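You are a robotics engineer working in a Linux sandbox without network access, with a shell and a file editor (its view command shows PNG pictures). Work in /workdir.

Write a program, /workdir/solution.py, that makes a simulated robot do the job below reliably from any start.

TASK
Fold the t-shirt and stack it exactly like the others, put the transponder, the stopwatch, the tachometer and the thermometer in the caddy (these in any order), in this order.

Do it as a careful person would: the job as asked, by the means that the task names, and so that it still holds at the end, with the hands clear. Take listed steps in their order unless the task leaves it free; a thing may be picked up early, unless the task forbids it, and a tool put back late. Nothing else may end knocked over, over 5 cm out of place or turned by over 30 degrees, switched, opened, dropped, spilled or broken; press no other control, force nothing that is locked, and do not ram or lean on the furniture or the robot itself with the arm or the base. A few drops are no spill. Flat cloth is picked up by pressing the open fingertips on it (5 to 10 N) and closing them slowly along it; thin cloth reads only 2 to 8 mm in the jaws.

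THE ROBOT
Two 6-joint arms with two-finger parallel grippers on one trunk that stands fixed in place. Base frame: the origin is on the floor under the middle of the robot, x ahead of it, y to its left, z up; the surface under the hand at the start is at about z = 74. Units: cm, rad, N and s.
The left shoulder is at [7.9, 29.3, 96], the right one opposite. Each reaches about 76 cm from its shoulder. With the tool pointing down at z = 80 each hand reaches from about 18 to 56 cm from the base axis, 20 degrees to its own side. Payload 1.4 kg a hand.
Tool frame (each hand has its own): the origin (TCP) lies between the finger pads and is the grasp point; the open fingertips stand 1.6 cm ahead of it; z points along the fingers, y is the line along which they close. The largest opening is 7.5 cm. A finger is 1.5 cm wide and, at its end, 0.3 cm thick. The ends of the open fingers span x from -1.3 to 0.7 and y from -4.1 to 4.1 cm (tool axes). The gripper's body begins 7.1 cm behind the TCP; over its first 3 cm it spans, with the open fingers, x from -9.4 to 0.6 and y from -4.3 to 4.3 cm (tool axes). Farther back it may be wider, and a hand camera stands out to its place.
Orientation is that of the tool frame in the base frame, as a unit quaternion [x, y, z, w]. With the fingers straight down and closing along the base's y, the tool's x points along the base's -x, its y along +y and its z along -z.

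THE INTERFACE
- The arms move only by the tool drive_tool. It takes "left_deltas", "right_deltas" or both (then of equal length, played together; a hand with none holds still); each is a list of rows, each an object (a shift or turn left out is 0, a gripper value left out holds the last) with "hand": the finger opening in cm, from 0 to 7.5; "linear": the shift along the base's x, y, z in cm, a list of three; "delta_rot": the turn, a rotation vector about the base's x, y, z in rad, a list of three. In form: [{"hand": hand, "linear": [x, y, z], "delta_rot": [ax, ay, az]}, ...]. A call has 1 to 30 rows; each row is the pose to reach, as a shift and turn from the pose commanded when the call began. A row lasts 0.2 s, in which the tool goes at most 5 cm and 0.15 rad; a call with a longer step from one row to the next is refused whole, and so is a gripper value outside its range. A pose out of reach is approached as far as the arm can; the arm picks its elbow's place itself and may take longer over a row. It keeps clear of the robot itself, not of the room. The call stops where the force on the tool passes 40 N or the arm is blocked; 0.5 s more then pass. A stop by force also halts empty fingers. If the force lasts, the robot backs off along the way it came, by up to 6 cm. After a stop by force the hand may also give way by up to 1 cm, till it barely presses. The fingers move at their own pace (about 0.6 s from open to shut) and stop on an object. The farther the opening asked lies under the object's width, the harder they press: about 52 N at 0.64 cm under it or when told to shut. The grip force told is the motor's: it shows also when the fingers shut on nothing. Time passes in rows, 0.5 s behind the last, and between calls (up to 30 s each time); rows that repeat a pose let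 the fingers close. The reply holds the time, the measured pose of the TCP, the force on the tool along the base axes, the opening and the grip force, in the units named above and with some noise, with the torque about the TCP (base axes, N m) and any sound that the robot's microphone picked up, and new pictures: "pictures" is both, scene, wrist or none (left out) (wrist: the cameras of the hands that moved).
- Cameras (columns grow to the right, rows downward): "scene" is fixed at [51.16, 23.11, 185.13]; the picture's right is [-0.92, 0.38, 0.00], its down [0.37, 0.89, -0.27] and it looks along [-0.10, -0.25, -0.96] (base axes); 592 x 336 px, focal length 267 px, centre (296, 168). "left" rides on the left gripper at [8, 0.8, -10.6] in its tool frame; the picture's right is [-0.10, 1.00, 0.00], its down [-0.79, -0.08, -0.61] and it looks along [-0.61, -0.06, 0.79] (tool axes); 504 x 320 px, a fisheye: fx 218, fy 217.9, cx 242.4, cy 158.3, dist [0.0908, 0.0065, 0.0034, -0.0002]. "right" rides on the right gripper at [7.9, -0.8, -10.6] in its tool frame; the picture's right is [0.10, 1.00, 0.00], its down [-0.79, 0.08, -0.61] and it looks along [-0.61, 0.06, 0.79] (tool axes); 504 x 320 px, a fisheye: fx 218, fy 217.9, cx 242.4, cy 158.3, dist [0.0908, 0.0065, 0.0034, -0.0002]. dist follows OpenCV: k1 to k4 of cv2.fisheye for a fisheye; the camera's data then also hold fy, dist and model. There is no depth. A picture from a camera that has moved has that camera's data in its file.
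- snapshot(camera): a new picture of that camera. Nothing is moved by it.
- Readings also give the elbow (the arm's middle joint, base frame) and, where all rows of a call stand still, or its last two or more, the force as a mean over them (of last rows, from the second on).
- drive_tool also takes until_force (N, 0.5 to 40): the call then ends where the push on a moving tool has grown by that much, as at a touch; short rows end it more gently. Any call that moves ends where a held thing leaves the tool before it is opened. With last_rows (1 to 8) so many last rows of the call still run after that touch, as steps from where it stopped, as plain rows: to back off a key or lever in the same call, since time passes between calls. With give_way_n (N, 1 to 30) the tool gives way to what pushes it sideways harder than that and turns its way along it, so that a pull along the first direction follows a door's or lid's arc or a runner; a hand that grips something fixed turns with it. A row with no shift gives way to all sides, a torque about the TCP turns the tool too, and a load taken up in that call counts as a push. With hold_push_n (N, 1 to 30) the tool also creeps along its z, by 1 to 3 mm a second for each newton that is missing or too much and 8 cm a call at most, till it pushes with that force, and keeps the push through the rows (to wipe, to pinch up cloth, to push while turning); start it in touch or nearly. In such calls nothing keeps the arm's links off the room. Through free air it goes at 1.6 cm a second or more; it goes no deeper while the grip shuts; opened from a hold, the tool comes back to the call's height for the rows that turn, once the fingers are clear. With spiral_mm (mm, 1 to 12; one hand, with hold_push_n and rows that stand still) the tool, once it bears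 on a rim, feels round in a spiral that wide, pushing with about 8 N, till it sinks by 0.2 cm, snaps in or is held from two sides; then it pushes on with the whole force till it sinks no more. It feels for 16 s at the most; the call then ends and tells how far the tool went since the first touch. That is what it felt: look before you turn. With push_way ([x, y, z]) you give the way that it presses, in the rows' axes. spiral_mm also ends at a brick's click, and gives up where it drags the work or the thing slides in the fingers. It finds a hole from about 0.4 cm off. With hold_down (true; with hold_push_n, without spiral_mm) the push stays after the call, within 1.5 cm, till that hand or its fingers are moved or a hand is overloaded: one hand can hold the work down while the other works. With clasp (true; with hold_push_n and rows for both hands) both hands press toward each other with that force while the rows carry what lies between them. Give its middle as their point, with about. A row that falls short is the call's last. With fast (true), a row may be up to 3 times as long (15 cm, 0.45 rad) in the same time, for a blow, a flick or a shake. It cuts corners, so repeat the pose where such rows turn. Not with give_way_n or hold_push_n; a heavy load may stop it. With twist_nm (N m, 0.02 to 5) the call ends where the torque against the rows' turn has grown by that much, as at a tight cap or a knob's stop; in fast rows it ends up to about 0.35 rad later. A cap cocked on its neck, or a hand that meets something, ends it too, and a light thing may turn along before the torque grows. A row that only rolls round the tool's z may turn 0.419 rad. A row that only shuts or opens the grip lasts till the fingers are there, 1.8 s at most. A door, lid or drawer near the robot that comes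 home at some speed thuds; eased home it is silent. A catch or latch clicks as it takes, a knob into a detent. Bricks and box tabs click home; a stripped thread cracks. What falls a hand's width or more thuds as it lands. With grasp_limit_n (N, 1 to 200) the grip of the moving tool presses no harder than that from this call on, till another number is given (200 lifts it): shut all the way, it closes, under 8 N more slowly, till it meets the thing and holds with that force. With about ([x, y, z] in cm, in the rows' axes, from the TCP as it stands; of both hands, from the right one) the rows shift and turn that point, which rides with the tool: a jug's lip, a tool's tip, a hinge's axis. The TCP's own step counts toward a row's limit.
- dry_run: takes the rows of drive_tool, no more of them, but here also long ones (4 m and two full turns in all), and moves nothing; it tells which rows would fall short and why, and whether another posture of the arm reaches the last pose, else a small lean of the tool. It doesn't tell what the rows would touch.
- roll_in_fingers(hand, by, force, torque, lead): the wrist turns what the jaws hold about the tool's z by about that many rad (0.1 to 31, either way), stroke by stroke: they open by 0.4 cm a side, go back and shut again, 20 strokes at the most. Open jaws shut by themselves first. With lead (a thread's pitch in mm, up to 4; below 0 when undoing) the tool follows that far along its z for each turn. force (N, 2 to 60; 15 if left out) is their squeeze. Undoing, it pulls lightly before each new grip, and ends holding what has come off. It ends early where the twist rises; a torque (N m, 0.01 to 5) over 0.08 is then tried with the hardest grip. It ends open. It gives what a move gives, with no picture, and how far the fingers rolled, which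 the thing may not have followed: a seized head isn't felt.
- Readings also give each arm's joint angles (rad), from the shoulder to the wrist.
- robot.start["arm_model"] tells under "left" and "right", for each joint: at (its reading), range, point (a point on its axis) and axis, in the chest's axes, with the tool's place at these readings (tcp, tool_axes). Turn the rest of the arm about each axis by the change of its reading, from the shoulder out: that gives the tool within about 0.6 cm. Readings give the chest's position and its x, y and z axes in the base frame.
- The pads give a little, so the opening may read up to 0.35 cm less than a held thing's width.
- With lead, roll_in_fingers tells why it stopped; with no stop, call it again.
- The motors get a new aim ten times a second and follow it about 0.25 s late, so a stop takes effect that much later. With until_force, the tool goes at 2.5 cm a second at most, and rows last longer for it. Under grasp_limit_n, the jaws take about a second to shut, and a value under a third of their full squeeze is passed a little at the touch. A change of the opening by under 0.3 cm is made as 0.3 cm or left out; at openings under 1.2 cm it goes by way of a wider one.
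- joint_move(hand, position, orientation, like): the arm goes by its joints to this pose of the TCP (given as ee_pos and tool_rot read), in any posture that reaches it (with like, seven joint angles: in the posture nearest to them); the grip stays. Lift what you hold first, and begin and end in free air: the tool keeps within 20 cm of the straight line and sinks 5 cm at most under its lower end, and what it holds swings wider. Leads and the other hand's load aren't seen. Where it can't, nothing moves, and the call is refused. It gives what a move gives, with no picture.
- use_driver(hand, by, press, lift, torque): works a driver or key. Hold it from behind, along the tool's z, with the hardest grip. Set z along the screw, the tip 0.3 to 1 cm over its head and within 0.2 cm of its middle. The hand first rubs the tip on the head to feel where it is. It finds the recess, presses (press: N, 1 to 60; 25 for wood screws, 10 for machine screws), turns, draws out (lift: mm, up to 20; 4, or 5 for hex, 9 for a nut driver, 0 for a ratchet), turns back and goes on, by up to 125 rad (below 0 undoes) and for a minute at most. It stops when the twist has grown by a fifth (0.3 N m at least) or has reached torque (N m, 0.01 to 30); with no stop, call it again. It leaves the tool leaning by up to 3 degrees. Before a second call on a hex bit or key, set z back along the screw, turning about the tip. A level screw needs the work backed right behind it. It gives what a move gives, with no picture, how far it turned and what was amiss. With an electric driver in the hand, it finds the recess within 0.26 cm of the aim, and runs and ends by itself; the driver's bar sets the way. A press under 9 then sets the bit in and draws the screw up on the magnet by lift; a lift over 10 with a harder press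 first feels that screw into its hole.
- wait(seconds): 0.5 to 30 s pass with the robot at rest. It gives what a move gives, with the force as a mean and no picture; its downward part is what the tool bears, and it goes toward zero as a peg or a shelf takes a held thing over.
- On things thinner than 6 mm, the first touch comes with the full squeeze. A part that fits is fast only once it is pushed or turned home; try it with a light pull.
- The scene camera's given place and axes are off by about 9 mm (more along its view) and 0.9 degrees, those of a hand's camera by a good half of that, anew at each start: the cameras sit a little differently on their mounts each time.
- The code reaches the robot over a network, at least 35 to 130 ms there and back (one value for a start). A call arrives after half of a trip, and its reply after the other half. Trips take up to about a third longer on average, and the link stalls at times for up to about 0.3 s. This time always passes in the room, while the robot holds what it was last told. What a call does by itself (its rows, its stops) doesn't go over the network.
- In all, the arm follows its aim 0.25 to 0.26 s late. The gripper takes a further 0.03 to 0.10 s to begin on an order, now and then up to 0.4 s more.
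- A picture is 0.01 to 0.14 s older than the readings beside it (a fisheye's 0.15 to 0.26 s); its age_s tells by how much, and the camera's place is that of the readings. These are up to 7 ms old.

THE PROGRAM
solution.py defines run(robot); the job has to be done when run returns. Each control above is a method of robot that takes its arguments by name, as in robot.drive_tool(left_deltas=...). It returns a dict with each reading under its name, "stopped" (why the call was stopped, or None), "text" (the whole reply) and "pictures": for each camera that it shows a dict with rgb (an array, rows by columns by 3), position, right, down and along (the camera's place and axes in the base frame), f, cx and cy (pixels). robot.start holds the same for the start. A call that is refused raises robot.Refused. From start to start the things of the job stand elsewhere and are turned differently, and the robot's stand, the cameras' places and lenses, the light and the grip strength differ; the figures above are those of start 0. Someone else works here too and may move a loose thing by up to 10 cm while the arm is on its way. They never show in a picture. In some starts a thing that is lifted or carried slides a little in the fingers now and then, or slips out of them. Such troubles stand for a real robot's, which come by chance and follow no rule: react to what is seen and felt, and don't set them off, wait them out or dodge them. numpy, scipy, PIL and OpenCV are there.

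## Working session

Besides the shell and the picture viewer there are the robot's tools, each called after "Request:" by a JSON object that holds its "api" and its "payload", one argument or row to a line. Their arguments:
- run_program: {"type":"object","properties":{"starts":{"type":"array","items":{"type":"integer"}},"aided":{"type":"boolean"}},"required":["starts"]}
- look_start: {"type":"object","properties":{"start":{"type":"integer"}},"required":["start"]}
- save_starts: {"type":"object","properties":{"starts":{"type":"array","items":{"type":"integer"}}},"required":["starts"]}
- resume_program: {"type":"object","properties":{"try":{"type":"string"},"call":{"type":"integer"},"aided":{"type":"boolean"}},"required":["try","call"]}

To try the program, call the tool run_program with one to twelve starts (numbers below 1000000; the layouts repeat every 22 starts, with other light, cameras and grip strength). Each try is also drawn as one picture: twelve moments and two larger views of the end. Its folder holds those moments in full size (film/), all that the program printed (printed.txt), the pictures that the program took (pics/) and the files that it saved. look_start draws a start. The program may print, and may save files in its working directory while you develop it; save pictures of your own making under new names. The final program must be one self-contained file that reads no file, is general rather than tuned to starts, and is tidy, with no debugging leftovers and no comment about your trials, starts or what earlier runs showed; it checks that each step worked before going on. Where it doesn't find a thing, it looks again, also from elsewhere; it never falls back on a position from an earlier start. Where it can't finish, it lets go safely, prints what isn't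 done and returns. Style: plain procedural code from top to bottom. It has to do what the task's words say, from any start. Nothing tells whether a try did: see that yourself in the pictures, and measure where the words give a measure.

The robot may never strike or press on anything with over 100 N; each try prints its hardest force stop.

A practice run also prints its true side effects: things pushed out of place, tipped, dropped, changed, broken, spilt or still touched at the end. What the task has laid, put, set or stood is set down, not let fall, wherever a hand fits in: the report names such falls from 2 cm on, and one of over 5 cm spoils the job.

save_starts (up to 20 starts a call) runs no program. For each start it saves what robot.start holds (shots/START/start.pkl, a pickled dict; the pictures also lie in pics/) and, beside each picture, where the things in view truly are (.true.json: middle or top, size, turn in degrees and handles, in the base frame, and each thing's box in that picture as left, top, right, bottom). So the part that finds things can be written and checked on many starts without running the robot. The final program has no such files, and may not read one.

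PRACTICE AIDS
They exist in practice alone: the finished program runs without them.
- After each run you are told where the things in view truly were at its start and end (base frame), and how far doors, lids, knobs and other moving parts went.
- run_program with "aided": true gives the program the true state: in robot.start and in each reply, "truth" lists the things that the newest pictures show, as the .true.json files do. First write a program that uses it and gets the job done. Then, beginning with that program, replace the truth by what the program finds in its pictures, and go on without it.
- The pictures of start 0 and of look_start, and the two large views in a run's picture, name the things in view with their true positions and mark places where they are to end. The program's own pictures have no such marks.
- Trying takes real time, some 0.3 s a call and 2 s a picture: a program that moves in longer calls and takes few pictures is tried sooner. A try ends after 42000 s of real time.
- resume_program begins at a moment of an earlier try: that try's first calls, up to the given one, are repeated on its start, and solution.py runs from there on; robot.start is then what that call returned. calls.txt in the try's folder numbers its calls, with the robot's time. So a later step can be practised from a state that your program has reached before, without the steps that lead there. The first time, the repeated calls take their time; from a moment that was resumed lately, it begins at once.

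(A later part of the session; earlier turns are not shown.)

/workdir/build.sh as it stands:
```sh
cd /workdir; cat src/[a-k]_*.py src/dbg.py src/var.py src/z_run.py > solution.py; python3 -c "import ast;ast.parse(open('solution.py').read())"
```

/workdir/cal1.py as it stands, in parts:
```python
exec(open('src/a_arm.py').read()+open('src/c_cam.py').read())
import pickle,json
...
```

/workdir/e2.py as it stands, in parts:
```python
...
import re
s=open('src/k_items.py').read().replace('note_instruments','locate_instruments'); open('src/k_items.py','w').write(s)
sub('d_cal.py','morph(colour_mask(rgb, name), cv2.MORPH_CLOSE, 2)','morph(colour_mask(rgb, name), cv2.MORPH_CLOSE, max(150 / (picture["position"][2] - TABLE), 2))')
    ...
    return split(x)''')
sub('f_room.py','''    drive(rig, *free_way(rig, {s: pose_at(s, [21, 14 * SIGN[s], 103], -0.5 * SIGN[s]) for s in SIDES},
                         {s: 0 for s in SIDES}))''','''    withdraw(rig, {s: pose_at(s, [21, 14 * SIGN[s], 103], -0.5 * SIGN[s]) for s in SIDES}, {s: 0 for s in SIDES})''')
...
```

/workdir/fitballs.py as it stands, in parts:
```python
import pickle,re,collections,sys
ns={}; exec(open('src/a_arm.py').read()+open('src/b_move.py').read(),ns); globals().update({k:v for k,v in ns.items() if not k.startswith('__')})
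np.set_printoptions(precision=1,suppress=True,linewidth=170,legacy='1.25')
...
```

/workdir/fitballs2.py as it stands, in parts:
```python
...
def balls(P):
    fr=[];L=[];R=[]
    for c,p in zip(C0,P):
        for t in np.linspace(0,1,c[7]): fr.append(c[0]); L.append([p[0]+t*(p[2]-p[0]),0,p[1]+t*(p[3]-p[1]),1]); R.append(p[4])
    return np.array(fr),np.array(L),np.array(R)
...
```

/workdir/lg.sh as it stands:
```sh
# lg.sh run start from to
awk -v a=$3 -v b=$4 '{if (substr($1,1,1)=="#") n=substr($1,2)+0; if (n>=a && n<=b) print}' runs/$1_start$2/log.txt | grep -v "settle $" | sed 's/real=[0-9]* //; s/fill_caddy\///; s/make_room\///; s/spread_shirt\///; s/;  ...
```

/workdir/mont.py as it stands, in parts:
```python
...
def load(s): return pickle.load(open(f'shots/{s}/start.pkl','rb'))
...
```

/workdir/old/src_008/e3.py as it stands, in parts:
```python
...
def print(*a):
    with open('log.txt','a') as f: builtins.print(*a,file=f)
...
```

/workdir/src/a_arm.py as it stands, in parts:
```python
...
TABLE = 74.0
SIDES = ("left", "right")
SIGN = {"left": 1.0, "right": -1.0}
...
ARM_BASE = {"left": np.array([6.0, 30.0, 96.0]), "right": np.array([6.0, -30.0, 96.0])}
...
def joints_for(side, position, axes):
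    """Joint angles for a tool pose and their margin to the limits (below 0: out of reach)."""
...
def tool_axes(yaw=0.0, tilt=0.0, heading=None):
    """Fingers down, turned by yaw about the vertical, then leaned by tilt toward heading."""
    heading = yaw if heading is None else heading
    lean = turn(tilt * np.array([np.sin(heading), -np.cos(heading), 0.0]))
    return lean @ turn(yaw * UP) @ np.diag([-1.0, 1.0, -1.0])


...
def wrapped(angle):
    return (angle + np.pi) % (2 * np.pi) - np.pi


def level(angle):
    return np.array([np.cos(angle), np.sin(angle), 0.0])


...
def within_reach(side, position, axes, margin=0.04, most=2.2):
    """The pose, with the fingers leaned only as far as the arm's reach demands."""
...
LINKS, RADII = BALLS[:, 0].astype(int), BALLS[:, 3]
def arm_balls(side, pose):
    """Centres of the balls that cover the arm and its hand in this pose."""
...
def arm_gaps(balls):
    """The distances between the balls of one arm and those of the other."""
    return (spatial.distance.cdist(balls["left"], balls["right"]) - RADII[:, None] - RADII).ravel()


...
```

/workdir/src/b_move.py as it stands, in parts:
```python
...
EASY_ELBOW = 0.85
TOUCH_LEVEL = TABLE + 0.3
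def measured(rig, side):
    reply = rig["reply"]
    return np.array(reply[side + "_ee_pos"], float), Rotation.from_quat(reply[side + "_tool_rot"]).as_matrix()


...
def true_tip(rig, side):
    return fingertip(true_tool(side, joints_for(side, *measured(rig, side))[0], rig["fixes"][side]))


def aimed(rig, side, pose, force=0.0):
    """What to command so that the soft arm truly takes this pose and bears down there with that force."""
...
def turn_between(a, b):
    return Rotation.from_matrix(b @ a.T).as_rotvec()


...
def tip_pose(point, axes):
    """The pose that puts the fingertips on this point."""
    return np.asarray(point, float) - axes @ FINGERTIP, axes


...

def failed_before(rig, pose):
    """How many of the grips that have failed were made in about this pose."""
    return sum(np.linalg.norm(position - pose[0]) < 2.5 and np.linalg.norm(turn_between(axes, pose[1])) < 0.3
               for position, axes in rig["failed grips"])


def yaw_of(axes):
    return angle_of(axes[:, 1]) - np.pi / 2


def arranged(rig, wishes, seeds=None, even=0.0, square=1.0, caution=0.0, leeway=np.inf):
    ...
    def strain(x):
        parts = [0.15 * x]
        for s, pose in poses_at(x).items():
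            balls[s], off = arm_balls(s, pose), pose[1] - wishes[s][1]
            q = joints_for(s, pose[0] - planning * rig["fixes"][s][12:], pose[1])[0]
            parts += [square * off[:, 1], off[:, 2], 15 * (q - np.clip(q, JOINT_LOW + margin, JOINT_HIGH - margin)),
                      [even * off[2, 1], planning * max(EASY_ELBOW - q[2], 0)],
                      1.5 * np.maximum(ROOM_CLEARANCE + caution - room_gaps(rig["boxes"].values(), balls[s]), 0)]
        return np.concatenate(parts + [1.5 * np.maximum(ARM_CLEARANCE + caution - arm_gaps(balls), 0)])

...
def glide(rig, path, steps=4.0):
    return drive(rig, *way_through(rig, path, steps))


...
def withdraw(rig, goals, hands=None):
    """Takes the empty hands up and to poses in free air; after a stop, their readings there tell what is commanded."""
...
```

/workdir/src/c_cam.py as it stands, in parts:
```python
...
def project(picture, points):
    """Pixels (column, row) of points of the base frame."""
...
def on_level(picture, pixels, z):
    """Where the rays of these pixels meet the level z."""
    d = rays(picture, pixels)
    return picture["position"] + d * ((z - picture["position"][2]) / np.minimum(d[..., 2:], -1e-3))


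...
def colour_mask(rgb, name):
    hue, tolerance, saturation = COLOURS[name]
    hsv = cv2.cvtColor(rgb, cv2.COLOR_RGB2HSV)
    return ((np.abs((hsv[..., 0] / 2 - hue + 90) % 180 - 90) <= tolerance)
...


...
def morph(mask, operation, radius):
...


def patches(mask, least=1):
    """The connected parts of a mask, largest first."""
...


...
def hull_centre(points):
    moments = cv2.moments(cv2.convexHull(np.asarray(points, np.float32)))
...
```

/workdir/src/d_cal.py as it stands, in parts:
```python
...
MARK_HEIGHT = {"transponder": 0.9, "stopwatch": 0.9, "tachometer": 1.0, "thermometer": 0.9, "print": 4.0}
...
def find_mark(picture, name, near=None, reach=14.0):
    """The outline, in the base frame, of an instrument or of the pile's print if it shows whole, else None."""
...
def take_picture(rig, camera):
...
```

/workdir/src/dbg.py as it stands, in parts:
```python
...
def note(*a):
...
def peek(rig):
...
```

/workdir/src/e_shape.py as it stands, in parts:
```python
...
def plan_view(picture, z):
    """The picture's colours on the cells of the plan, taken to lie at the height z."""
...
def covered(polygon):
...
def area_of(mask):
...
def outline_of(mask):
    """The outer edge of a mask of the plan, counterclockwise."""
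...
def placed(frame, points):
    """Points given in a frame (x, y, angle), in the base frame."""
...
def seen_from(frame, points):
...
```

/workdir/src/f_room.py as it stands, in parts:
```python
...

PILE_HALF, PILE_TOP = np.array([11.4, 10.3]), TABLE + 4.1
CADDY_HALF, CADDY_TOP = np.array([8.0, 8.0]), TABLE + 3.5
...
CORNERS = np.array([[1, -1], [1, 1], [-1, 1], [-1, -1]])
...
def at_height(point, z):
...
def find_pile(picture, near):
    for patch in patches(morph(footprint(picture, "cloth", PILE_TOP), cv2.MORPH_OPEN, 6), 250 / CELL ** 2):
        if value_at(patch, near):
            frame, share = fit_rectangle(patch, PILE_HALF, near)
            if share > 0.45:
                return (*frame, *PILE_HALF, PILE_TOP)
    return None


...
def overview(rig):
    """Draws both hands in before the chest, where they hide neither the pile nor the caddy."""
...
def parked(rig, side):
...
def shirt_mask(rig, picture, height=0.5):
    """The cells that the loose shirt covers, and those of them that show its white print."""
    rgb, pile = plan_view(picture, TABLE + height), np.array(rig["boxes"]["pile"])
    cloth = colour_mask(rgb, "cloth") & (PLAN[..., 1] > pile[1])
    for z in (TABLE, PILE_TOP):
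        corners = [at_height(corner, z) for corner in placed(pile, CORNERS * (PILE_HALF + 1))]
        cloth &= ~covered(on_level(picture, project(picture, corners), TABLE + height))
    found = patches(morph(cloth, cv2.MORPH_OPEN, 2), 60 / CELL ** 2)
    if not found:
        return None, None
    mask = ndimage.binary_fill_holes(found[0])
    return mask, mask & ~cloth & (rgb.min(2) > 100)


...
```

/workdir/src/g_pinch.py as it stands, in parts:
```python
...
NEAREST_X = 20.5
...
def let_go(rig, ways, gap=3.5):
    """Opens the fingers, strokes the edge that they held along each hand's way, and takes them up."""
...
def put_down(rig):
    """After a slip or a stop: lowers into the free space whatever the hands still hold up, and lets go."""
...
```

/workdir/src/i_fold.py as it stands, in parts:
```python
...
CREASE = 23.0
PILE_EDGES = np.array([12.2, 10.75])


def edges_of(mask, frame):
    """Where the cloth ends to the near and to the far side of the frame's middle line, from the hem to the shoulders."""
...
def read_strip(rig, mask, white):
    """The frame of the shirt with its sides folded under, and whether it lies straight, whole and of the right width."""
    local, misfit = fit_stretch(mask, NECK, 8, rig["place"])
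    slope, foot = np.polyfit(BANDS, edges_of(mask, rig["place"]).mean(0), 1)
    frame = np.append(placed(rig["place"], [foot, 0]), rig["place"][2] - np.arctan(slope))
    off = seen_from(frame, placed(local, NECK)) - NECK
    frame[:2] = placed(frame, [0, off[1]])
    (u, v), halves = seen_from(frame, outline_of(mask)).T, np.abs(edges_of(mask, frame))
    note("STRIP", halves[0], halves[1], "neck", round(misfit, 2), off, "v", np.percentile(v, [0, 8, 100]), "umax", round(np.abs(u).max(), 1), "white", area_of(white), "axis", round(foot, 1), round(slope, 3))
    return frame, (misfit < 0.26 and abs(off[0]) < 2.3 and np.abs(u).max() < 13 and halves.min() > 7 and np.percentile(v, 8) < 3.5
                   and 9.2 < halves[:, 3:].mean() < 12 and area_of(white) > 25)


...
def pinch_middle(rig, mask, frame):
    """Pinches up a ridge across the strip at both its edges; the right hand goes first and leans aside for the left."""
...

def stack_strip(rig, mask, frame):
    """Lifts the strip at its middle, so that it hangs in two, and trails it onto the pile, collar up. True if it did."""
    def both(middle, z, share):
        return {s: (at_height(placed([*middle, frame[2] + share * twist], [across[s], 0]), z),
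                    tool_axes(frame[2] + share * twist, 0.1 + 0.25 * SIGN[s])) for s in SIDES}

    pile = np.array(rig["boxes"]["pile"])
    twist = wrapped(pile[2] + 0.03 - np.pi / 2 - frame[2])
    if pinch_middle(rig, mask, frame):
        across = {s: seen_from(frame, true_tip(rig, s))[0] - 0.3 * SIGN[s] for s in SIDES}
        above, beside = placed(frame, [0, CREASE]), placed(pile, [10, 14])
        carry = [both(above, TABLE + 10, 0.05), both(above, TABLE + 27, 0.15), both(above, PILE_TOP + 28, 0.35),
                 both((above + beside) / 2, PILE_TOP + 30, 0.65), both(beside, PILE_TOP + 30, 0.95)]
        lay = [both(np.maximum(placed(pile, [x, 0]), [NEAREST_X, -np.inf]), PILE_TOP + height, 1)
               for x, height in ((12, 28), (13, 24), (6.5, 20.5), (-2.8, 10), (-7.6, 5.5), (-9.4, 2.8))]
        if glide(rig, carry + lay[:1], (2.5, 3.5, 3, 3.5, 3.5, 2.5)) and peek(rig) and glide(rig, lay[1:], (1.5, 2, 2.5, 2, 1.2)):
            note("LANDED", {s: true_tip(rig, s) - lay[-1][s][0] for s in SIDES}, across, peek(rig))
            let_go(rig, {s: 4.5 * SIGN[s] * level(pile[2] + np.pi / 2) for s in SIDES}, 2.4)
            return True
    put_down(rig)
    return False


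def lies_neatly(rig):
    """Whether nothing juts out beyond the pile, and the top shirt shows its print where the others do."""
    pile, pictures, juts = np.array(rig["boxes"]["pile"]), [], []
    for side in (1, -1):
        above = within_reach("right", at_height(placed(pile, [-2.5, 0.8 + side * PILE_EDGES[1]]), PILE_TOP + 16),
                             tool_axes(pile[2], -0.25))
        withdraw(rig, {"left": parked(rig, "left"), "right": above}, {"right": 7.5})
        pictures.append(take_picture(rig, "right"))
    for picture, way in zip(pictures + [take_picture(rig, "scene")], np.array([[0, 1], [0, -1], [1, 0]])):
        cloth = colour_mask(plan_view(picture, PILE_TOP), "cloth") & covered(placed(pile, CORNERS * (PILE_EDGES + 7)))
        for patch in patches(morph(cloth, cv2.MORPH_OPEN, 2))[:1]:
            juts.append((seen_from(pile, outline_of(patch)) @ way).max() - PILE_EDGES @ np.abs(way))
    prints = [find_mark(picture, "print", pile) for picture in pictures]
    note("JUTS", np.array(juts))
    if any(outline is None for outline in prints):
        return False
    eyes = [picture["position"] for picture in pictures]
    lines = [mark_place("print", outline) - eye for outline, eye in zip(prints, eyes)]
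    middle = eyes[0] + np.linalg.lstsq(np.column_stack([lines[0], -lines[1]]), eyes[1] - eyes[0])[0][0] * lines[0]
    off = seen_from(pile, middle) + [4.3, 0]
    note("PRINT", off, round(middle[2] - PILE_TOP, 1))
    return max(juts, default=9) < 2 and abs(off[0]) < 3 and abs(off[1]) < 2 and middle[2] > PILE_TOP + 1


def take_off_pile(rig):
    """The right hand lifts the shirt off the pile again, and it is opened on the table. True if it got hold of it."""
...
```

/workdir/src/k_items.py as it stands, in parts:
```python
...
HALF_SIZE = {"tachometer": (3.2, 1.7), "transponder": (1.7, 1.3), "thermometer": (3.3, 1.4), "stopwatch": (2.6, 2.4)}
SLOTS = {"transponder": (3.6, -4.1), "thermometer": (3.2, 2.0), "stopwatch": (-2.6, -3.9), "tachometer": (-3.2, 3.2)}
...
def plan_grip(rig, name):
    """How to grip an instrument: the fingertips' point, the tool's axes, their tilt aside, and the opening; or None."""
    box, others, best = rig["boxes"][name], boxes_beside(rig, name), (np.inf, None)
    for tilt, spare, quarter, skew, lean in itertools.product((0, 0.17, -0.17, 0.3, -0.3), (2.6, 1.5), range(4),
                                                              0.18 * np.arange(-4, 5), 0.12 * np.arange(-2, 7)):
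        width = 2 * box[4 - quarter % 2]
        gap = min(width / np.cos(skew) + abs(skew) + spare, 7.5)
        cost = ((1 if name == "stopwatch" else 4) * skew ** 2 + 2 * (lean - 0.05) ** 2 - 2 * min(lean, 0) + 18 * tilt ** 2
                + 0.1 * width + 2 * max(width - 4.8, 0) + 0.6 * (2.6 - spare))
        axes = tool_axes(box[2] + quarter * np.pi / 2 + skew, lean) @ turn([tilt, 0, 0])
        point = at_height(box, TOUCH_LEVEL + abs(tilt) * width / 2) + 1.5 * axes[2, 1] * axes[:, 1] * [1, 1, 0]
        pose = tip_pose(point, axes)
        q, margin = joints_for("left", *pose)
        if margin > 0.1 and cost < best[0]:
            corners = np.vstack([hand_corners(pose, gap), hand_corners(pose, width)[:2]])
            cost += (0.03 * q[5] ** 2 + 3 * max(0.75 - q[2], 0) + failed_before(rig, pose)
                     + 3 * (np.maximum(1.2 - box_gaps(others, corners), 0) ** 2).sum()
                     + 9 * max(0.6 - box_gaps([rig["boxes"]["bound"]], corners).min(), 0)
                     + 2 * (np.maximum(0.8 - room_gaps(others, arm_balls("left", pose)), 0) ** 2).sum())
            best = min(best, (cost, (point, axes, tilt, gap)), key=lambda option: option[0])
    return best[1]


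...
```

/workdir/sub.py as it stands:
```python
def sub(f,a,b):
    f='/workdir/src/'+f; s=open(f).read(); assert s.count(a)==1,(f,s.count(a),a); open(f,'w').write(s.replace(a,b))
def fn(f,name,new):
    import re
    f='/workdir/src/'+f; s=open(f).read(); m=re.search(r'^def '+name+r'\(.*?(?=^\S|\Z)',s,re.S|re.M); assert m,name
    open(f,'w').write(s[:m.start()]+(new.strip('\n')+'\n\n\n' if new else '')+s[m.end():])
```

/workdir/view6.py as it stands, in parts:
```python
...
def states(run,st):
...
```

View /workdir/v/s.png

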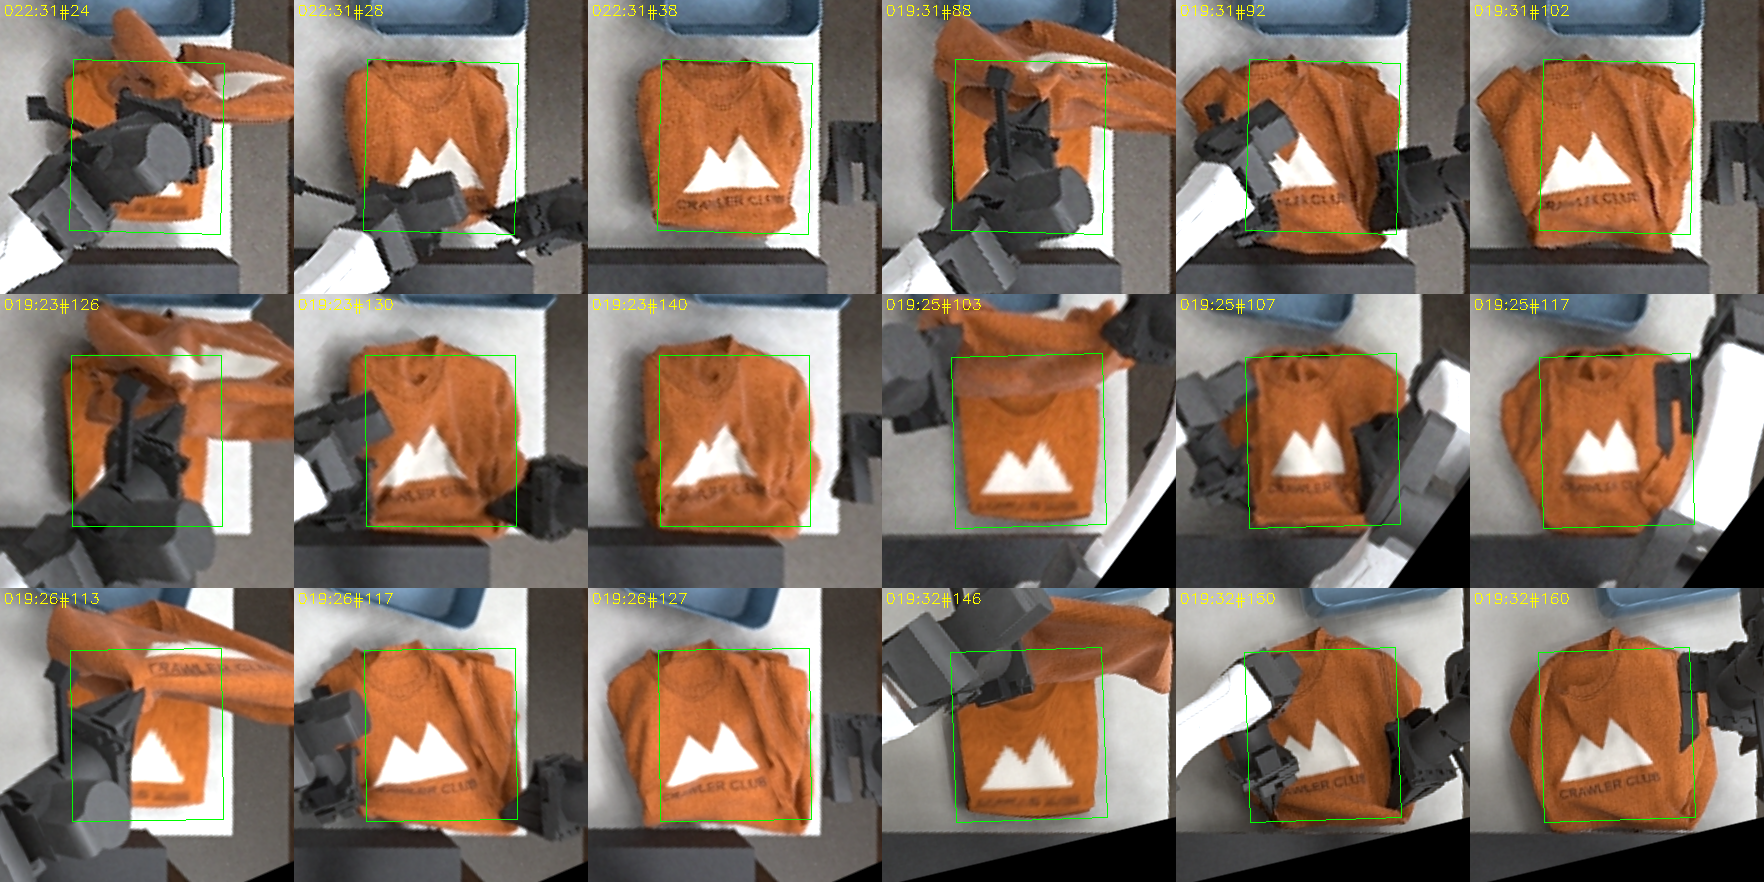

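```bash
cd /workdir; export OMP_NUM_THREADS=1; cat > /tmp/e.py <<'E'
import sys; sys.path.insert(0,'/workdir')
from sub import *
sub('b_move.py','planning * max(EASY_ELBOW - q[2], 0)','2 * planning * max(EASY_ELBOW - q[2], 0)')
fn('b_move.py','failed_before','''
def failed_before(rig, pose):
    """How much the grips that have failed at this place count against it, and twice as much against this very pose."""
    return sum(0.7 + 0.7 * (np.linalg.norm(turn_between(axes, pose[1])) < 0.3)
               for position, axes in rig["failed grips"] if np.linalg.norm(position - pose[0]) < 2.5)
''')
sub('f_room.py','return (*frame, *PILE_HALF, PILE_TOP)','return (*frame[:2], frame[2] + PILE_SKEW, *PILE_HALF, PILE_TOP)')
sub('f_room.py','PILE_HALF, PILE_TOP = np.array([11.4, 10.3]), TABLE + 4.1','PILE_HALF, PILE_TOP, PILE_SKEW = np.array([11.4, 10.3]), TABLE + 4.1, 0.035')
sub('f_room.py','''    mask = ndimage.binary_fill_holes(found[0])
''','''    sealed = morph(found[0], cv2.MORPH_CLOSE, 4)
    holes = ndimage.binary_fill_holes(sealed) & ~sealed
    mask = ndimage.binary_fill_holes(found[0] | sealed & morph(holes, cv2.MORPH_DILATE, 12))
''')
sub('i_fold.py','''    return frame, (misfit < 0.26 and abs(off[0]) < 2.3 and np.abs(u).max() < 13 and halves.min() > 7 and np.percentile(v, 8) < 3.5
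                   and 9.2 < halves[:, 3:].mean() < 12 and area_of(white) > 25)''','''    return frame, (misfit < 0.32 and abs(off[0]) < 2 and np.abs(u).max() < 12.5 and halves.min() > 7 and v.min() < 2
                   and np.percentile(v, 8) < 3 and 8.6 < halves[:, 3:].mean() < 11.3 and area_of(white) > 46)''')
fn('i_fold.py','stack_strip','''
def stack_strip(rig, mask, frame):
    """Lifts the strip at its middle, so that it hangs in two, and trails it onto the pile, collar up. True if it did."""
    def both(middle, z, share):
        return {s: (at_height(placed([*middle, frame[2] + share * twist], [-SIGN[s] * span / 2, 0]), z),
                    tool_axes(frame[2] + share * twist, 0.1 + 0.25 * SIGN[s])) for s in SIDES}

    pile = np.array(rig["boxes"]["pile"])
    twist = wrapped(pile[2] - np.pi / 2 - frame[2])
    if pinch_middle(rig, mask, frame):
        tips = np.array([true_tip(rig, s)[:2] for s in SIDES])
        span, above, beside = np.linalg.norm(tips[0] - tips[1]) + 1.0, tips.mean(0), placed(pile, [10, 14])
        carry = [both(above, TABLE + 10, 0.05), both(above, TABLE + 27, 0.15), both(above, PILE_TOP + 28, 0.35),
                 both((above + beside) / 2, PILE_TOP + 30, 0.65), both(beside, PILE_TOP + 30, 0.95)]
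        lay = [both(np.maximum(placed(pile, place), [NEAREST_X, -np.inf]), PILE_TOP + height, 1)
               for *place, height in ONTO_PILE]
        if glide(rig, carry + lay[:1], (2.5, 3.5, 3, 3.5, 3.5, 2.5)) and peek(rig) and glide(rig, lay[1:], (1.5, 2, 2.5, 2, 1.2)):
            note("LANDED", {s: true_tip(rig, s) - lay[-1][s][0] for s in SIDES}, span, peek(rig))
            let_go(rig, {s: 4.5 * SIGN[s] * level(pile[2] + np.pi / 2) for s in SIDES}, 2.4)
            return True
    put_down(rig)
    return False
''')
sub('i_fold.py','PILE_EDGES = np.array([12.2, 10.75])','''PILE_EDGES = np.array([12.2, 10.75])
# The way of the fingertips' middle over the pile, and where the top shirt's print is to lie then.
ONTO_PILE = [(12, -0.8, 28), (13, -0.8, 24), (6.5, -0.7, 20.5), (-2.8, -0.4, 10), (-7.6, -0.2, 5.5), (-9.4, -0.1, 2.8)]
PRINT_ON_PILE, PRINT_LEVEL = np.array([-4.0, 0.0]), PILE_TOP + 2.8''')
fn('i_fold.py','lies_neatly','''
def lies_neatly(rig):
    """Whether nothing juts out beyond the pile, and the top shirt shows its print whole and where the others do."""
    pile, pictures, juts = np.array(rig["boxes"]["pile"]), [], []
    for side in (1, -1):
        above = within_reach("right", at_height(placed(pile, [-2.5, 0.8 + side * PILE_EDGES[1]]), PILE_TOP + 16),
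                             tool_axes(pile[2], -0.25))
        withdraw(rig, {"left": parked(rig, "left"), "right": aimed(rig, "right", above)}, {"right": 7.5})
        pictures.append(take_picture(rig, "right"))
    overview(rig)
    pictures.append(take_picture(rig, "scene"))
    for picture, way in zip(pictures, np.array([[0, 1], [0, -1], [1, 0]])):
        cloth = colour_mask(plan_view(picture, PILE_TOP + 1), "cloth") & covered(placed(pile, CORNERS * (PILE_EDGES + 7)))
        for patch in patches(morph(cloth, cv2.MORPH_OPEN, 2))[:1]:
            juts.append((seen_from(pile, outline_of(patch)) @ way).max() - PILE_EDGES @ np.abs(way))
    note("JUTS", np.array(juts))
    for picture in pictures[::-1]:
        outline = find_mark(picture, "print", pile)
        if outline is not None:
            outline = on_level(picture, project(picture, np.insert(outline, 2, TABLE + MARK_HEIGHT["print"], axis=1)), PRINT_LEVEL)
            off = seen_from(pile, hull_centre(outline[:, :2])) - PRINT_ON_PILE
            note("PRINT", off, round(cv2.contourArea(outline[:, :2].astype(np.float32))))
            return max(juts, default=9) < 2.2 and abs(off[0]) < 2.3 and abs(off[1]) < 2
    return False
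''')
sub('k_items.py','''    for tilt, spare, quarter, skew, lean in itertools.product((0, 0.17, -0.17, 0.3, -0.3), (2.6, 1.5), range(4),
                                                              0.18 * np.arange(-4, 5), 0.12 * np.arange(-2, 7)):''','''    near_end = 0.55 * box[3] * level(box[2]) * np.sign(level(box[2]) @ (ARM_BASE["left"] - at_height(box, TABLE)))
    for tilt, spare, quarter, skew, lean in itertools.product((0, 0.17, -0.17, 0.3, -0.3), (2.6, 1.5), range(4),
                                                              0.18 * np.arange(-4, 5), 0.12 * np.arange(-2, 7)):''')
sub('k_items.py','''        point = at_height(box, TOUCH_LEVEL + abs(tilt) * width / 2) + 1.5 * axes[2, 1] * axes[:, 1] * [1, 1, 0]
        pose = tip_pose(point, axes)
        q, margin = joints_for("left", *pose)
''','''        point = (at_height(box, TOUCH_LEVEL + abs(tilt) * width / 2) + 1.5 * axes[2, 1] * axes[:, 1] * [1, 1, 0]
                 + near_end * (lean > 0.4 and box[3] > 3 and quarter % 2 == 0))
        pose = tip_pose(point, axes)
        q, margin = joints_for("left", pose[0] - rig["fixes"]["left"][12:], axes)
''')
sub('k_items.py','3 * max(0.75 - q[2], 0)','3 * max(EASY_ELBOW - q[2], 0)')
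E
python /tmp/e.py; sh build.sh; cat > q9.py <<'E'
from view6 import *
np.set_printoptions(precision=2)
for st,box in ((21,(70.2,23.9,0.3)),(30,(63,23,0.2)),(30,(70.6,20.4,0.3)),(28,(67,30,1.2)),(28,(69.4,28,0))):
    rig=dict(states('019',st)[0]); rig['failed grips']=[]; rig['boxes']={k:v for k,v in rig['boxes'].items() if k not in SLOTS}
    for name in ('thermometer','stopwatch'):
        rig['boxes'][name]=(*box,*HALF_SIZE[name],76); p=plan_grip(rig,name); rig['boxes'].pop(name)
        print(st,name,p and (p[0],p[1][:,2],round(wrapped(yaw_of(p[1])-box[2]),2),p[2:],joints_for('left',*aimed(rig,'left',tip_pose(*p[:2])))[0]))
E
python q9.py; python - <<'E'
import json
for st in range(22):
    T={x['name']:x for x in json.load(open(f'/workdir/shots/{st}/pics/000_scene.true.json'))['things']}
    print(st,[(n[:3],T[n]['centre'][:2],T[n]['yaw']) for n in ('thermometer','stopwatch','tachometer','transponder') if n in T and T[n]['centre'][0]>62])
E
```

```text
21 thermometer (array([68.5 , 23.18, 74.54]), array([ 0.67,  0.03, -0.74]), -0.11, (0.17, 5.4), array([-0.11,  1.34,  0.69,  0.51,  0.08, -0.28]))
21 stopwatch None
30 thermometer (array([61.22, 22.64, 74.3 ]), array([ 0.45,  0.09, -0.89]), 0.0, (0, 5.4), array([-0.15,  1.17,  0.93,  0.67,  0.16, -0.35]))
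30 stopwatch (array([63. , 23. , 74.3]), array([ 0.55,  0.11, -0.83]), 0.0, (0, 7.4), array([-0.16,  1.13,  1.05,  0.47,  0.2 , -0.34]))
30 thermometer (array([68.9 , 19.68, 74.54]), array([ 0.67,  0.03, -0.74]), -0.11, (0.17, 5.4), array([-0.17,  1.32,  0.72,  0.45,  0.14, -0.39]))
30 stopwatch (array([70.63, 20.08, 75.02]), array([ 0.69, -0.1 , -0.72]), -0.2, (0.3, 7.4), array([-0.12,  1.39,  0.59,  0.48, -0.01, -0.35]))
28 thermometer (array([66.47, 28.17, 74.54]), array([ 0.56,  0.37, -0.74]), -0.47, (0.17, 5.951782778999524), array([-0.11,  1.29,  0.77,  0.59,  0.43, -0.77]))
28 stopwatch (array([67. , 30. , 74.3]), array([ 0.65, -0.13, -0.75]), -1.39, (0, 7.5), array([ 0.03,  1.24,  0.89,  0.43, -0.16,  0.14]))
28 thermometer (array([67.59, 28.  , 74.3 ]), array([ 0.66,  0.  , -0.75]), 0.0, (0, 5.4), array([-0.03,  1.27,  0.84,  0.44,  0.01, -0.06]))
28 stopwatch (array([69.45, 28.18, 74.71]), array([ 0.67, -0.07, -0.74]), -0.25, (-0.17, 7.5), array([-0.03,  1.39,  0.58,  0.56, -0.07,  0.22]))
0 [('the', [63.9, 26.0], -144.0)]
1 []
2 []
3 []
4 [('tra', [64.3, 21.9], -147.0)]
5 []
6 [('tac', [62.2, 32.8], -78.0)]
7 []
8 [('the', [62.6, 22.6], 158.0)]
9 []
10 [('tac', [66.4, 47.5], 44.0)]
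11 [('sto', [69.4, 28.3], 88.0)]
12 [('tac', [66.9, 32.7], -13.0)]
13 [('tac', [65.7, 27.5], -84.0)]
14 []
15 []
16 [('sto', [62.5, 38.0], -42.0)]
17 []
18 [('the', [62.3, 32.1], 152.0), ('tac', [63.7, 41.1], -45.0)]
19 []
20 [('sto', [68.3, 37.4], 25.0)]
21 [('the', [68.3, 23.1], 106.0)]
```

```bash
cd /workdir; export OMP_NUM_THREADS=1; cat > /tmp/e.py <<'E'
import sys; sys.path.insert(0,'/workdir')
from sub import *
sub('k_items.py','0.12 * np.arange(-2, 7)','0.12 * np.arange(-2, 8)')
sub('k_items.py','if margin > 0.1 and cost < best[0]:','if margin > 0.03 and cost < best[0]:')
sub('k_items.py','3 * max(EASY_ELBOW - q[2], 0) + failed_before(rig, pose)','3 * max(EASY_ELBOW - q[2], 0) + 20 * max(0.12 - margin, 0) + failed_before(rig, pose)')
E
python /tmp/e.py; sh build.sh; sh lg.sh 019 24 69 75 330; grep -h "leant" runs/*/log.txt | sed 's/.*real=[0-9]* //' | cut -c1-260 | tail -20; python - <<'E'
from view6 import *
np.set_printoptions(precision=2)
L=load('runs/019_start24',False); rig=dict([r for r in L if 'rig' in r][0]['rig'])
for n in (70,71):
    rig['reply']=L[n]; B={s:arm_balls(s,measured(rig,s)) for s in SIDES}; g=arm_gaps(B); print(g.min(),divmod(g.argmin(),20),[L[n][s+'_joint angles'] for s in SIDES],[L[n][s+'_elbow'] for s in SIDES])
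    print(B['left'][6:14],B['right'][6:14])
print(rig['fixes'])
E
```

```text
#69 t=None fold_sides/look_at_shirt 
LOOK A[63.1 22.9 74.2] B[66.8 -8.5 74.2] C[37.5 -12.6 75.7] D[35. 16.8 76.2] N[25.1 1.4 76.5] top 78.2 open 0.8
MATCH [64.87, 7.97, 1.66] agree 0.63 area 1444.0625 white 0.0 False
CLEAN {'hem corner': [0.0, 0.0], 'hem fold': [0.0, 0.0], 'sleeve': [4, 4], 'shoulder': [3.3, 2.9], 'shoulder fold': [2.5, 2.1]}
OPTION side True 2.68 twist -1.66 travel 3.14 plan 46.47
OPTION side False 3.65 twist -1.59 travel 3.14 plan 0.61
RELAY side {'left': array([27. , 15.5]), 'right': array([29.4, -18.4])} 3.1 False
PINCH {'left': (array([30.5, -9.4]), 1.11, [-0.1, 0.0, -0.99], 0.19), 'right': (array([63.5, -6.3]), 2.51, [0.28, 0.69, -0.67], 1.13)}
#70 t=141.7 fold_sides/lay_anew/pinch L[32. -11.6 76.3] F[-1 2 6] g5.19/1 R[65.4 -9.7 76.2] F[-5 -2 7] g5.17/0 !! ['the right forearm leant on something, up to 7 N']
#71 t=144.1 fold_sides/lay_anew/pinch L[31.4 -10.2 76.2] F[2 -2 6] g0.51/55 R[63.9 -8.5 76.3] F[2 -2 6] g0.29/60 !! ['the left forearm leant on something, up to 6 N']
#72 t=151.3 fold_sides/lay_anew/glide L[62.5 16.5 108.9] F[-6 -1 -4] g0.46/53 R[63.2 -17.3 106.9] F[7 5 4] g0.26/60 
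#73 t=155.9 fold_sides/lay_anew/glide L[26.5 14.7 77.4] F[1 -1 2] g0.44/52 R[29.5 -18.2 78.3] F[0 0 1] g0.26/60 
LANDED {'left': array([0.3, -0.5, 0.2]), 'right': array([0.3, 0.3, 0.2])} False
#74 t=159.2 fold_sides/lay_anew/let_go L[21. 14.9 87.6] F[1 -2 1] g3.45/0 R[23.8 -18.2 88. ] F[-2 0 -1] g3.48/0 
#75 t=161.8 fold_sides/look_at_shirt/withdraw L[21.7 41. 101. ] F[-2 -2 -2] g3.45/0 R[22.1 -39.5 101. ] F[-2 2 -2] g3.48/0 
fill_caddy/set_down L[36.  39.3 82.1] F[ 3  1 -1] g0.0/45  !! ['the left forearm leant on something, up to 28 N', 'stopped in row 27 (left hand): the arm was blocked; the commanded pose is now the measured one']
fill_caddy/take_instrument L[46.4 51.3 86.5] F[3 1 0] g7.46/0  !! ['the left forearm leant on something, up to 11 N', 'stopped in row 11 (left hand): the arm was blocked; the commanded pose is now the measured one']
fill_caddy/take_instrument L[47.2 52.  85.1] F[ 2  1 -2] g5.74/0  !! ['the left forearm leant on something, up to 18 N', 'stopped in row 5 (left hand): the arm was blocked; the commanded pose is now the measured one']
fill_caddy/take_instrument/settle  !! ['the left forearm leant on something, up to 9 N']
fill_caddy/take_instrument L[45.1 52.5 83.5] F[-1  0 -3] g5.81/0  !! ['the left forearm leant on something, up to 37 N', 'stopped in row 4 (left hand): the arm was blocked; the commanded pose is now the measured one']
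fill_caddy/take_instrument L[39.4 47.1 88.2] F[2 0 0] g7.5/0  !! ['the left forearm leant on something, up to 20 N', 'stopped in row 19 (left hand): the arm was blocked (forearm on something outside); the commanded pose is now the measured one']
fill_caddy/take_instrument L[38.8 46.5 89. ] F[4 2 1] g7.5/0  !! ['the left forearm leant on something, up to 35 N', 'stopped in row 3 (left hand): the arm was blocked; the commanded pose is now the measured one']
fill_caddy/take_instrument L[39.3 46.6 88.8] F[ 2 -1  1] g7.5/0  !! ['the left forearm leant on something, up to 25 N', 'stopped in row 3 (left hand): the arm was blocked; the commanded pose is now the measured one']
fill_caddy/take_instrument L[39.6 47.5 87.7] F[ 3  0 -1] g7.5/0  !! ['the left forearm leant on something, up to 16 N', 'stopped in row 16 (left hand): the arm was blocked; the commanded pose is now the measured one']
fill_caddy/take_instrument L[40.4 47.5 87.2] F[4 2 1] g5.8/0  !! ['the left forearm leant on something, up to 24 N', 'stopped in row 5 (left hand): the arm was blocked; the commanded pose is now the measured one']
fill_caddy/take_instrument/open_and_rise L[40.2 47.4 88.6] F[-1 -1  0] g5.8/0  !! ['the left forearm leant on something, up to 11 N', 'stopped in row 6 (left hand): the arm was blocked; the commanded pose is now the measured one']
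fill_caddy/take_instrument L[39.8 47.7 87.7] F[-3 -2  0] g7.48/0  !! ['the left forearm leant on something, up to 16 N', 'stopped in row 20 (left hand): the arm was blocked (forearm on something outside); the commanded pose is now the measured one']
fill_caddy/take_instrument L[40.4 48.  87. ] F[ 1 -1  0] g5.78/0  !! ['the left forearm leant on something, up to 14 N', 'stopped in row 5 (left hand): the arm was blocked; the commanded pose is now the measured one']
fold_hem/fold_over/pinch L[ 40.9 -15.5  77.5] F[ 2 -2  2] g5.22/0 R[ 49.  -11.9  77.3] F[3 2 0] g5.22/0  !! ["left hand out of reach, approached as far as the arm can: row 3 (row 3: the arm can't take that pose from this posture; short by 0.3 cm and 0.07 rad)"
fold_hem/fold_over/pinch/let_go L[ 40.8 -15.1  77.5] F[0 0 2] g3.51/1 R[ 49.1 -11.9  77.3] F[-2 -1  1] g3.54/0  !! ['right hand out of reach, approached as far as the arm can: row 1 (row 1: the arm would meet the other arm; short by 0.1 cm and 0.122 rad)', 'th
look_at_shirt/withdraw L[ 40.7 -15.   77.5] F[1 0 2] g3.51/0 R[ 49.1 -11.9  77.3] F[0 0 1] g3.54/0  !! ['right hand out of reach, approached as far as the arm can: row 1 (row 1: the arm would meet the other arm; short by 0.1 cm and 0.122 rad)', 'the left forea
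look_at_shirt/withdraw L[ 40.9 -14.9  77.5] F[ 1 -2  1] g3.51/0 R[ 49.2 -11.9  77.3] F[0 0 0] g3.54/0  !! ['right hand out of reach, approached as far as the arm can: row 1 (row 1: the arm would meet the other arm; short by 0.1 cm and 0.14 rad)', 'the left for
fill_caddy/set_down L[42.1 49.2 82. ] F[ 1  0 -1] g3.45/29  !! ['the left forearm leant on something, up to 14 N', 'stopped in row 22 (left hand): the arm was blocked; the commanded pose is now the measured one']
fold_sides/lay_anew/pinch L[ 32.  -11.6  76.3] F[-1  2  6] g5.19/1 R[65.4 -9.7 76.2] F[-5 -2  7] g5.17/0  !! ['the right forearm leant on something, up to 7 N']
fold_sides/lay_anew/pinch L[ 31.4 -10.2  76.2] F[ 2 -2  6] g0.51/55 R[63.9 -8.5 76.3] F[ 2 -2  6] g0.29/60  !! ['the left forearm leant on something, up to 6 N']
4.024694793884406 (11, 8) [[0.871, 1.189, 0.0, 0.883, 1.1, 1.4, 1.204], [0.246, 1.396, 0.0, 0.522, 0.649, 1.119, -0.536]] [[23.08, 9.69, 105.9], [33.21, -23.21, 100.61]]
[[ 23.17   9.58 105.94]
 [ 27.82   4.05 107.3 ]
 [ 30.63   0.71 105.62]
 [ 33.44  -2.63 103.94]
 [ 36.25  -5.97 102.26]
 [ 39.06  -9.32 100.58]
 [ 38.61  -8.79  93.07]
 [ 42.66 -13.6   92.58]] [[ 33.36 -23.16 100.56]
 [ 40.07 -21.48 103.09]
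 [ 44.51 -20.38 102.11]
 [ 48.94 -19.27 101.12]
 [ 53.38 -18.16 100.14]
 [ 57.81 -17.05  99.15]
 [ 60.82 -16.3   92.58]
 [ 66.12 -14.97  95.73]]
4.301411222570647 (13, 8) [[0.878, 1.124, 0.0, 1.005, 1.037, 1.438, 1.091], [0.258, 1.4, 0.0, 0.504, 0.721, 1.042, -0.654]] [[22.49, 10.11, 107.4], [33.09, -22.91, 100.49]]
[[ 22.59  10.02 107.53]
 [ 27.26   4.39 108.44]
 [ 29.98   1.11 106.5 ]
 [ 32.69  -2.16 104.56]
 [ 35.41  -5.44 102.63]
 [ 38.13  -8.71 100.69]
 [ 37.67  -8.16  93.21]
 [ 41.69 -13.    92.76]] [[ 33.28 -22.82 100.54]
 [ 39.94 -21.07 103.15]
 [ 44.37 -19.9  102.21]
 [ 48.8  -18.73 101.27]
 [ 53.23 -17.57 100.34]
 [ 57.66 -16.4   99.4 ]
 [ 60.38 -15.68  92.64]
 [ 65.83 -14.25  95.48]]
{'scene': array([ 0.15, -0.05, -0.45, -0.  , -0.01, -0.  ]), 'left': array([-0.01,  0.01,  0.01, -0.01,  0.05,  0.  , -0.21, -0.03,  0.17, -0.  , -0.  , -0.  ,  0.03, -0.33,  0.42]), 'right': array([ 0.02,  0.01, -0.01,  0.03, -0.04, -0.  , -0.23,  0.19, -0.11, -0.  , -0.  , -0.  ,  0.41,  0.11, -0.17])}
```

```bash
cd /workdir; export OMP_NUM_THREADS=1; cat > q10.py <<'E'
exec(open('/workdir/t6.py').read())
for who,tr in f.rows:
    n=max(len(v) for v in tr.values()); R=[[v[min(i,len(v)-1)] for v in (tr['left'],tr['right'])] for i in range(n)]
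    G=np.array([arm_gaps(dict(left=arm_balls('left',a),right=arm_balls('right',b))).reshape(20,20) for a,b in R]).min(0)
    if G.min()<7: print(who,'all',round(G.min(),1),divmod(G.argmin(),20),'arm-arm',round(G[:14,:14].min(),1),'arm-hand',round(min(G[:14,14:].min(),G[14:,:14].min()),1))
E
python q10.py 9; python q10.py 3
```

```text
-- 9 middle 5.5 pile [ 31.1 -33.   -0. ]
   sim 140.2 cpu 5.9 -0.8 top*(19) side(22) side*(19) fold(18)
fold_sides/lay_anew/pinch all 4.4 (16, 16) arm-arm 9.2 arm-hand 6.4
fold_sides/lay_anew/glide all 3.6 (16, 16) arm-arm 7.7 arm-hand 5.1
fold_sides/lay_anew/glide all 3.1 (16, 16) arm-arm 3.3 arm-hand 7.0
fold_sides/lay_anew/let_go all 3.4 (13, 13) arm-arm 3.4 arm-hand 6.8
fold_sides/look_at_shirt/withdraw all 3.6 (13, 13) arm-arm 3.6 arm-hand 6.9
fold_sides/lay_anew/pinch all 3.6 (13, 5) arm-arm 3.6 arm-hand 9.2
fold_sides/lay_anew/pinch all 3.6 (13, 4) arm-arm 3.6 arm-hand 10.8
fold_sides/lay_anew/glide all 3.3 (13, 8) arm-arm 3.3 arm-hand 10.3
stack_strip/pinch_middle/pinch all 2.8 (13, 10) arm-arm 2.8 arm-hand 5.7
stack_strip/pinch_middle/pinch all 4.1 (13, 10) arm-arm 4.1 arm-hand 8.4
stack_strip/glide all 3.0 (13, 11) arm-arm 3.0 arm-hand 5.8
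stack_strip/glide all 4.3 (16, 19) arm-arm 9.2 arm-hand 7.0
stack_strip/let_go all 5.3 (16, 19) arm-arm 10.0 arm-hand 7.7
-- 3 middle 5.6 pile [ 30.1 -32.8   0. ]
   sim 93.6 cpu 3.9 -2.4 top*(19) fold(20)
fold_sides/lay_anew/pinch all 6.2 (16, 13) arm-arm 10.0 arm-hand 6.2
fold_sides/lay_anew/pinch all 3.2 (16, 16) arm-arm 6.7 arm-hand 3.7
fold_sides/lay_anew/glide all 3.2 (16, 16) arm-arm 6.7 arm-hand 3.7
fold_sides/lay_anew/glide all 3.1 (16, 16) arm-arm 5.2 arm-hand 6.8
fold_sides/lay_anew/let_go all 3.6 (16, 16) arm-arm 6.1 arm-hand 6.6
fold_sides/look_at_shirt/withdraw all 3.6 (16, 16) arm-arm 6.2 arm-hand 6.6
fold_sides/lay_anew/pinch all 3.1 (13, 6) arm-arm 3.1 arm-hand 9.6
fold_sides/lay_anew/pinch all 3.6 (11, 6) arm-arm 3.6 arm-hand 11.3
fold_sides/lay_anew/glide all 3.6 (11, 6) arm-arm 3.6 arm-hand 11.5
stack_strip/pinch_middle/pinch all 2.9 (13, 10) arm-arm 2.9 arm-hand 6.1
stack_strip/pinch_middle/pinch all 4.1 (16, 19) arm-arm 4.1 arm-hand 8.0
stack_strip/glide all 3.1 (16, 19) arm-arm 3.8 arm-hand 5.4
stack_strip/glide all 4.3 (16, 19) arm-arm 8.8 arm-hand 6.5
stack_strip/let_go all 6.9 (16, 19) arm-arm 12.0 arm-hand 8.5
```

```bash
cd /workdir; export OMP_NUM_THREADS=1; cat > /tmp/e.py <<'E'
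import sys; sys.path.insert(0,'/workdir')
from sub import *
sub('a_arm.py','''    """The distances between the balls of one arm and those of the other."""
    return (spatial.distance.cdist(balls["left"], balls["right"]) - RADII[:, None] - RADII).ravel()''','''    """The distances between the balls of one arm and those of the other, less the doubt about forearms and wrists."""
    radii = RADII + np.array([0, 0.9, 0.4, 0])[LINKS]
    return (spatial.distance.cdist(balls["left"], balls["right"]) - radii[:, None] - radii).ravel()''')
E
python /tmp/e.py; sh build.sh; (python t6.py 0 1 2 3 4 5 6 7 8 9 10 > /tmp/a.txt 2>&1 &) ; python t6.py 11 12 13 14 15 16 17 18 19 20 21; sleep 10; cat /tmp/a.txt; python t6.py -v 9 | grep PINCH | tail -2
```

```text
-- 11 middle -2.8 pile [ 29.7 -39.5  -0. ]
   sim 139.2 cpu 5.9 -2.3 top*(19) side(22) side*(18) fold(18)
-- 12 middle 2.5 pile [ 30.1 -34.    0.1]
   sim 137.4 cpu 6.0 -2.1 top*(19) side(21) side*(18) fold(18)
-- 13 middle -3.1 pile [ 30.  -40.2   0.1]
   sim 139.4 cpu 5.9 -0.8 top*(19) side(22) side*(18) fold(18)
-- 14 middle -4.4 pile [ 30.1 -42.8   0. ]
   sim 69.8 cpu 2.5 -0.9 fold(20)
-- 15 middle 0.6 pile [ 30.1 -37.8   0. ]
   sim 115.2 cpu 3.9 -1.1 side*(22) side*(18) fold(18)
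-- 16 middle 6.9 pile [ 29.4 -30.2   0.1]
   sim 137.6 cpu 5.7 -1.4 top*(19) side(21) side*(19) fold(18)
-- 17 middle -1.6 pile [ 34.7 -37.3   0.1]
   sim 96.4 cpu 3.6 -0.8 top*(19) fold(22)
-- 18 middle 8.3 pile [ 29.9 -27.5   0.1]
   sim 92.4 cpu 4.1 -1.8 top*(18) fold(20)
-- 19 middle 5.6 pile [ 30.1 -32.8   0. ]
   sim 92.0 cpu 4.1 -1.7 top*(19) fold(20)
-- 20 middle -4.3 pile [ 29.3 -42.6   0. ]
   sim 95.0 cpu 3.6 -2.0 top*(20) fold(22)
-- 21 middle -3.1 pile [ 30.7 -40.3   0.1]
   sim 92.8 cpu 3.6 -1.0 top*(19) fold(21)
-- 0 middle 3.1 pile [ 30.4 -32.9   0.1]
   sim 116.6 cpu 4.3 -1.3 side*(23) side*(18) fold(19)
-- 1 middle -2.8 pile [ 28.9 -39.5   0. ]
   sim 91.4 cpu 3.2 -1.5 side(22) fold(18)
-- 2 middle 0.7 pile [ 29.7 -37.7  -0. ]
   sim 94.2 cpu 4.0 -2.1 top*(19) fold(20)
-- 3 middle 5.6 pile [ 30.1 -32.8   0. ]
   sim 93.2 cpu 4.0 -2.4 top*(19) fold(20)
-- 4 middle -4.4 pile [ 30.1 -42.8   0. ]
   sim 67.6 cpu 2.1 -0.6 fold(18)
-- 5 middle 6.0 pile [ 37.8 -32.    0.1]
   sim 92.2 cpu 3.9 -0.9 top*(19) fold(19)
-- 6 middle 0.9 pile [ 32.  -37.2  -0.1]
   sim 94.0 cpu 3.2 -1.5 side(23) fold(18)
-- 7 middle 5.9 pile [ 30.  -32.2   0. ]
   sim 115.2 cpu 3.9 -1.3 side*(21) side*(19) fold(18)
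-- 8 middle -4.1 pile [ 29.  -42.2   0. ]
   sim 93.6 cpu 3.5 -1.9 top*(19) fold(21)
-- 9 middle 5.5 pile [ 31.1 -33.   -0. ]
   sim 140.4 cpu 5.5 -0.8 top*(19) side(22) side*(19) fold(18)
-- 10 middle 14.0 pile [ 30.6 -21.    0.1]
   sim 99.2 cpu 5.2 -0.6 top*(23) fold(20)
PINCH {'right': (array([53.8,  7.9]), 1.69, [0.56, 0.09, -0.82], 0.16)}
PINCH {'left': (array([39.4,  6.2]), 1.69, [0.43, 0.05, -0.9], 0.12)}
```

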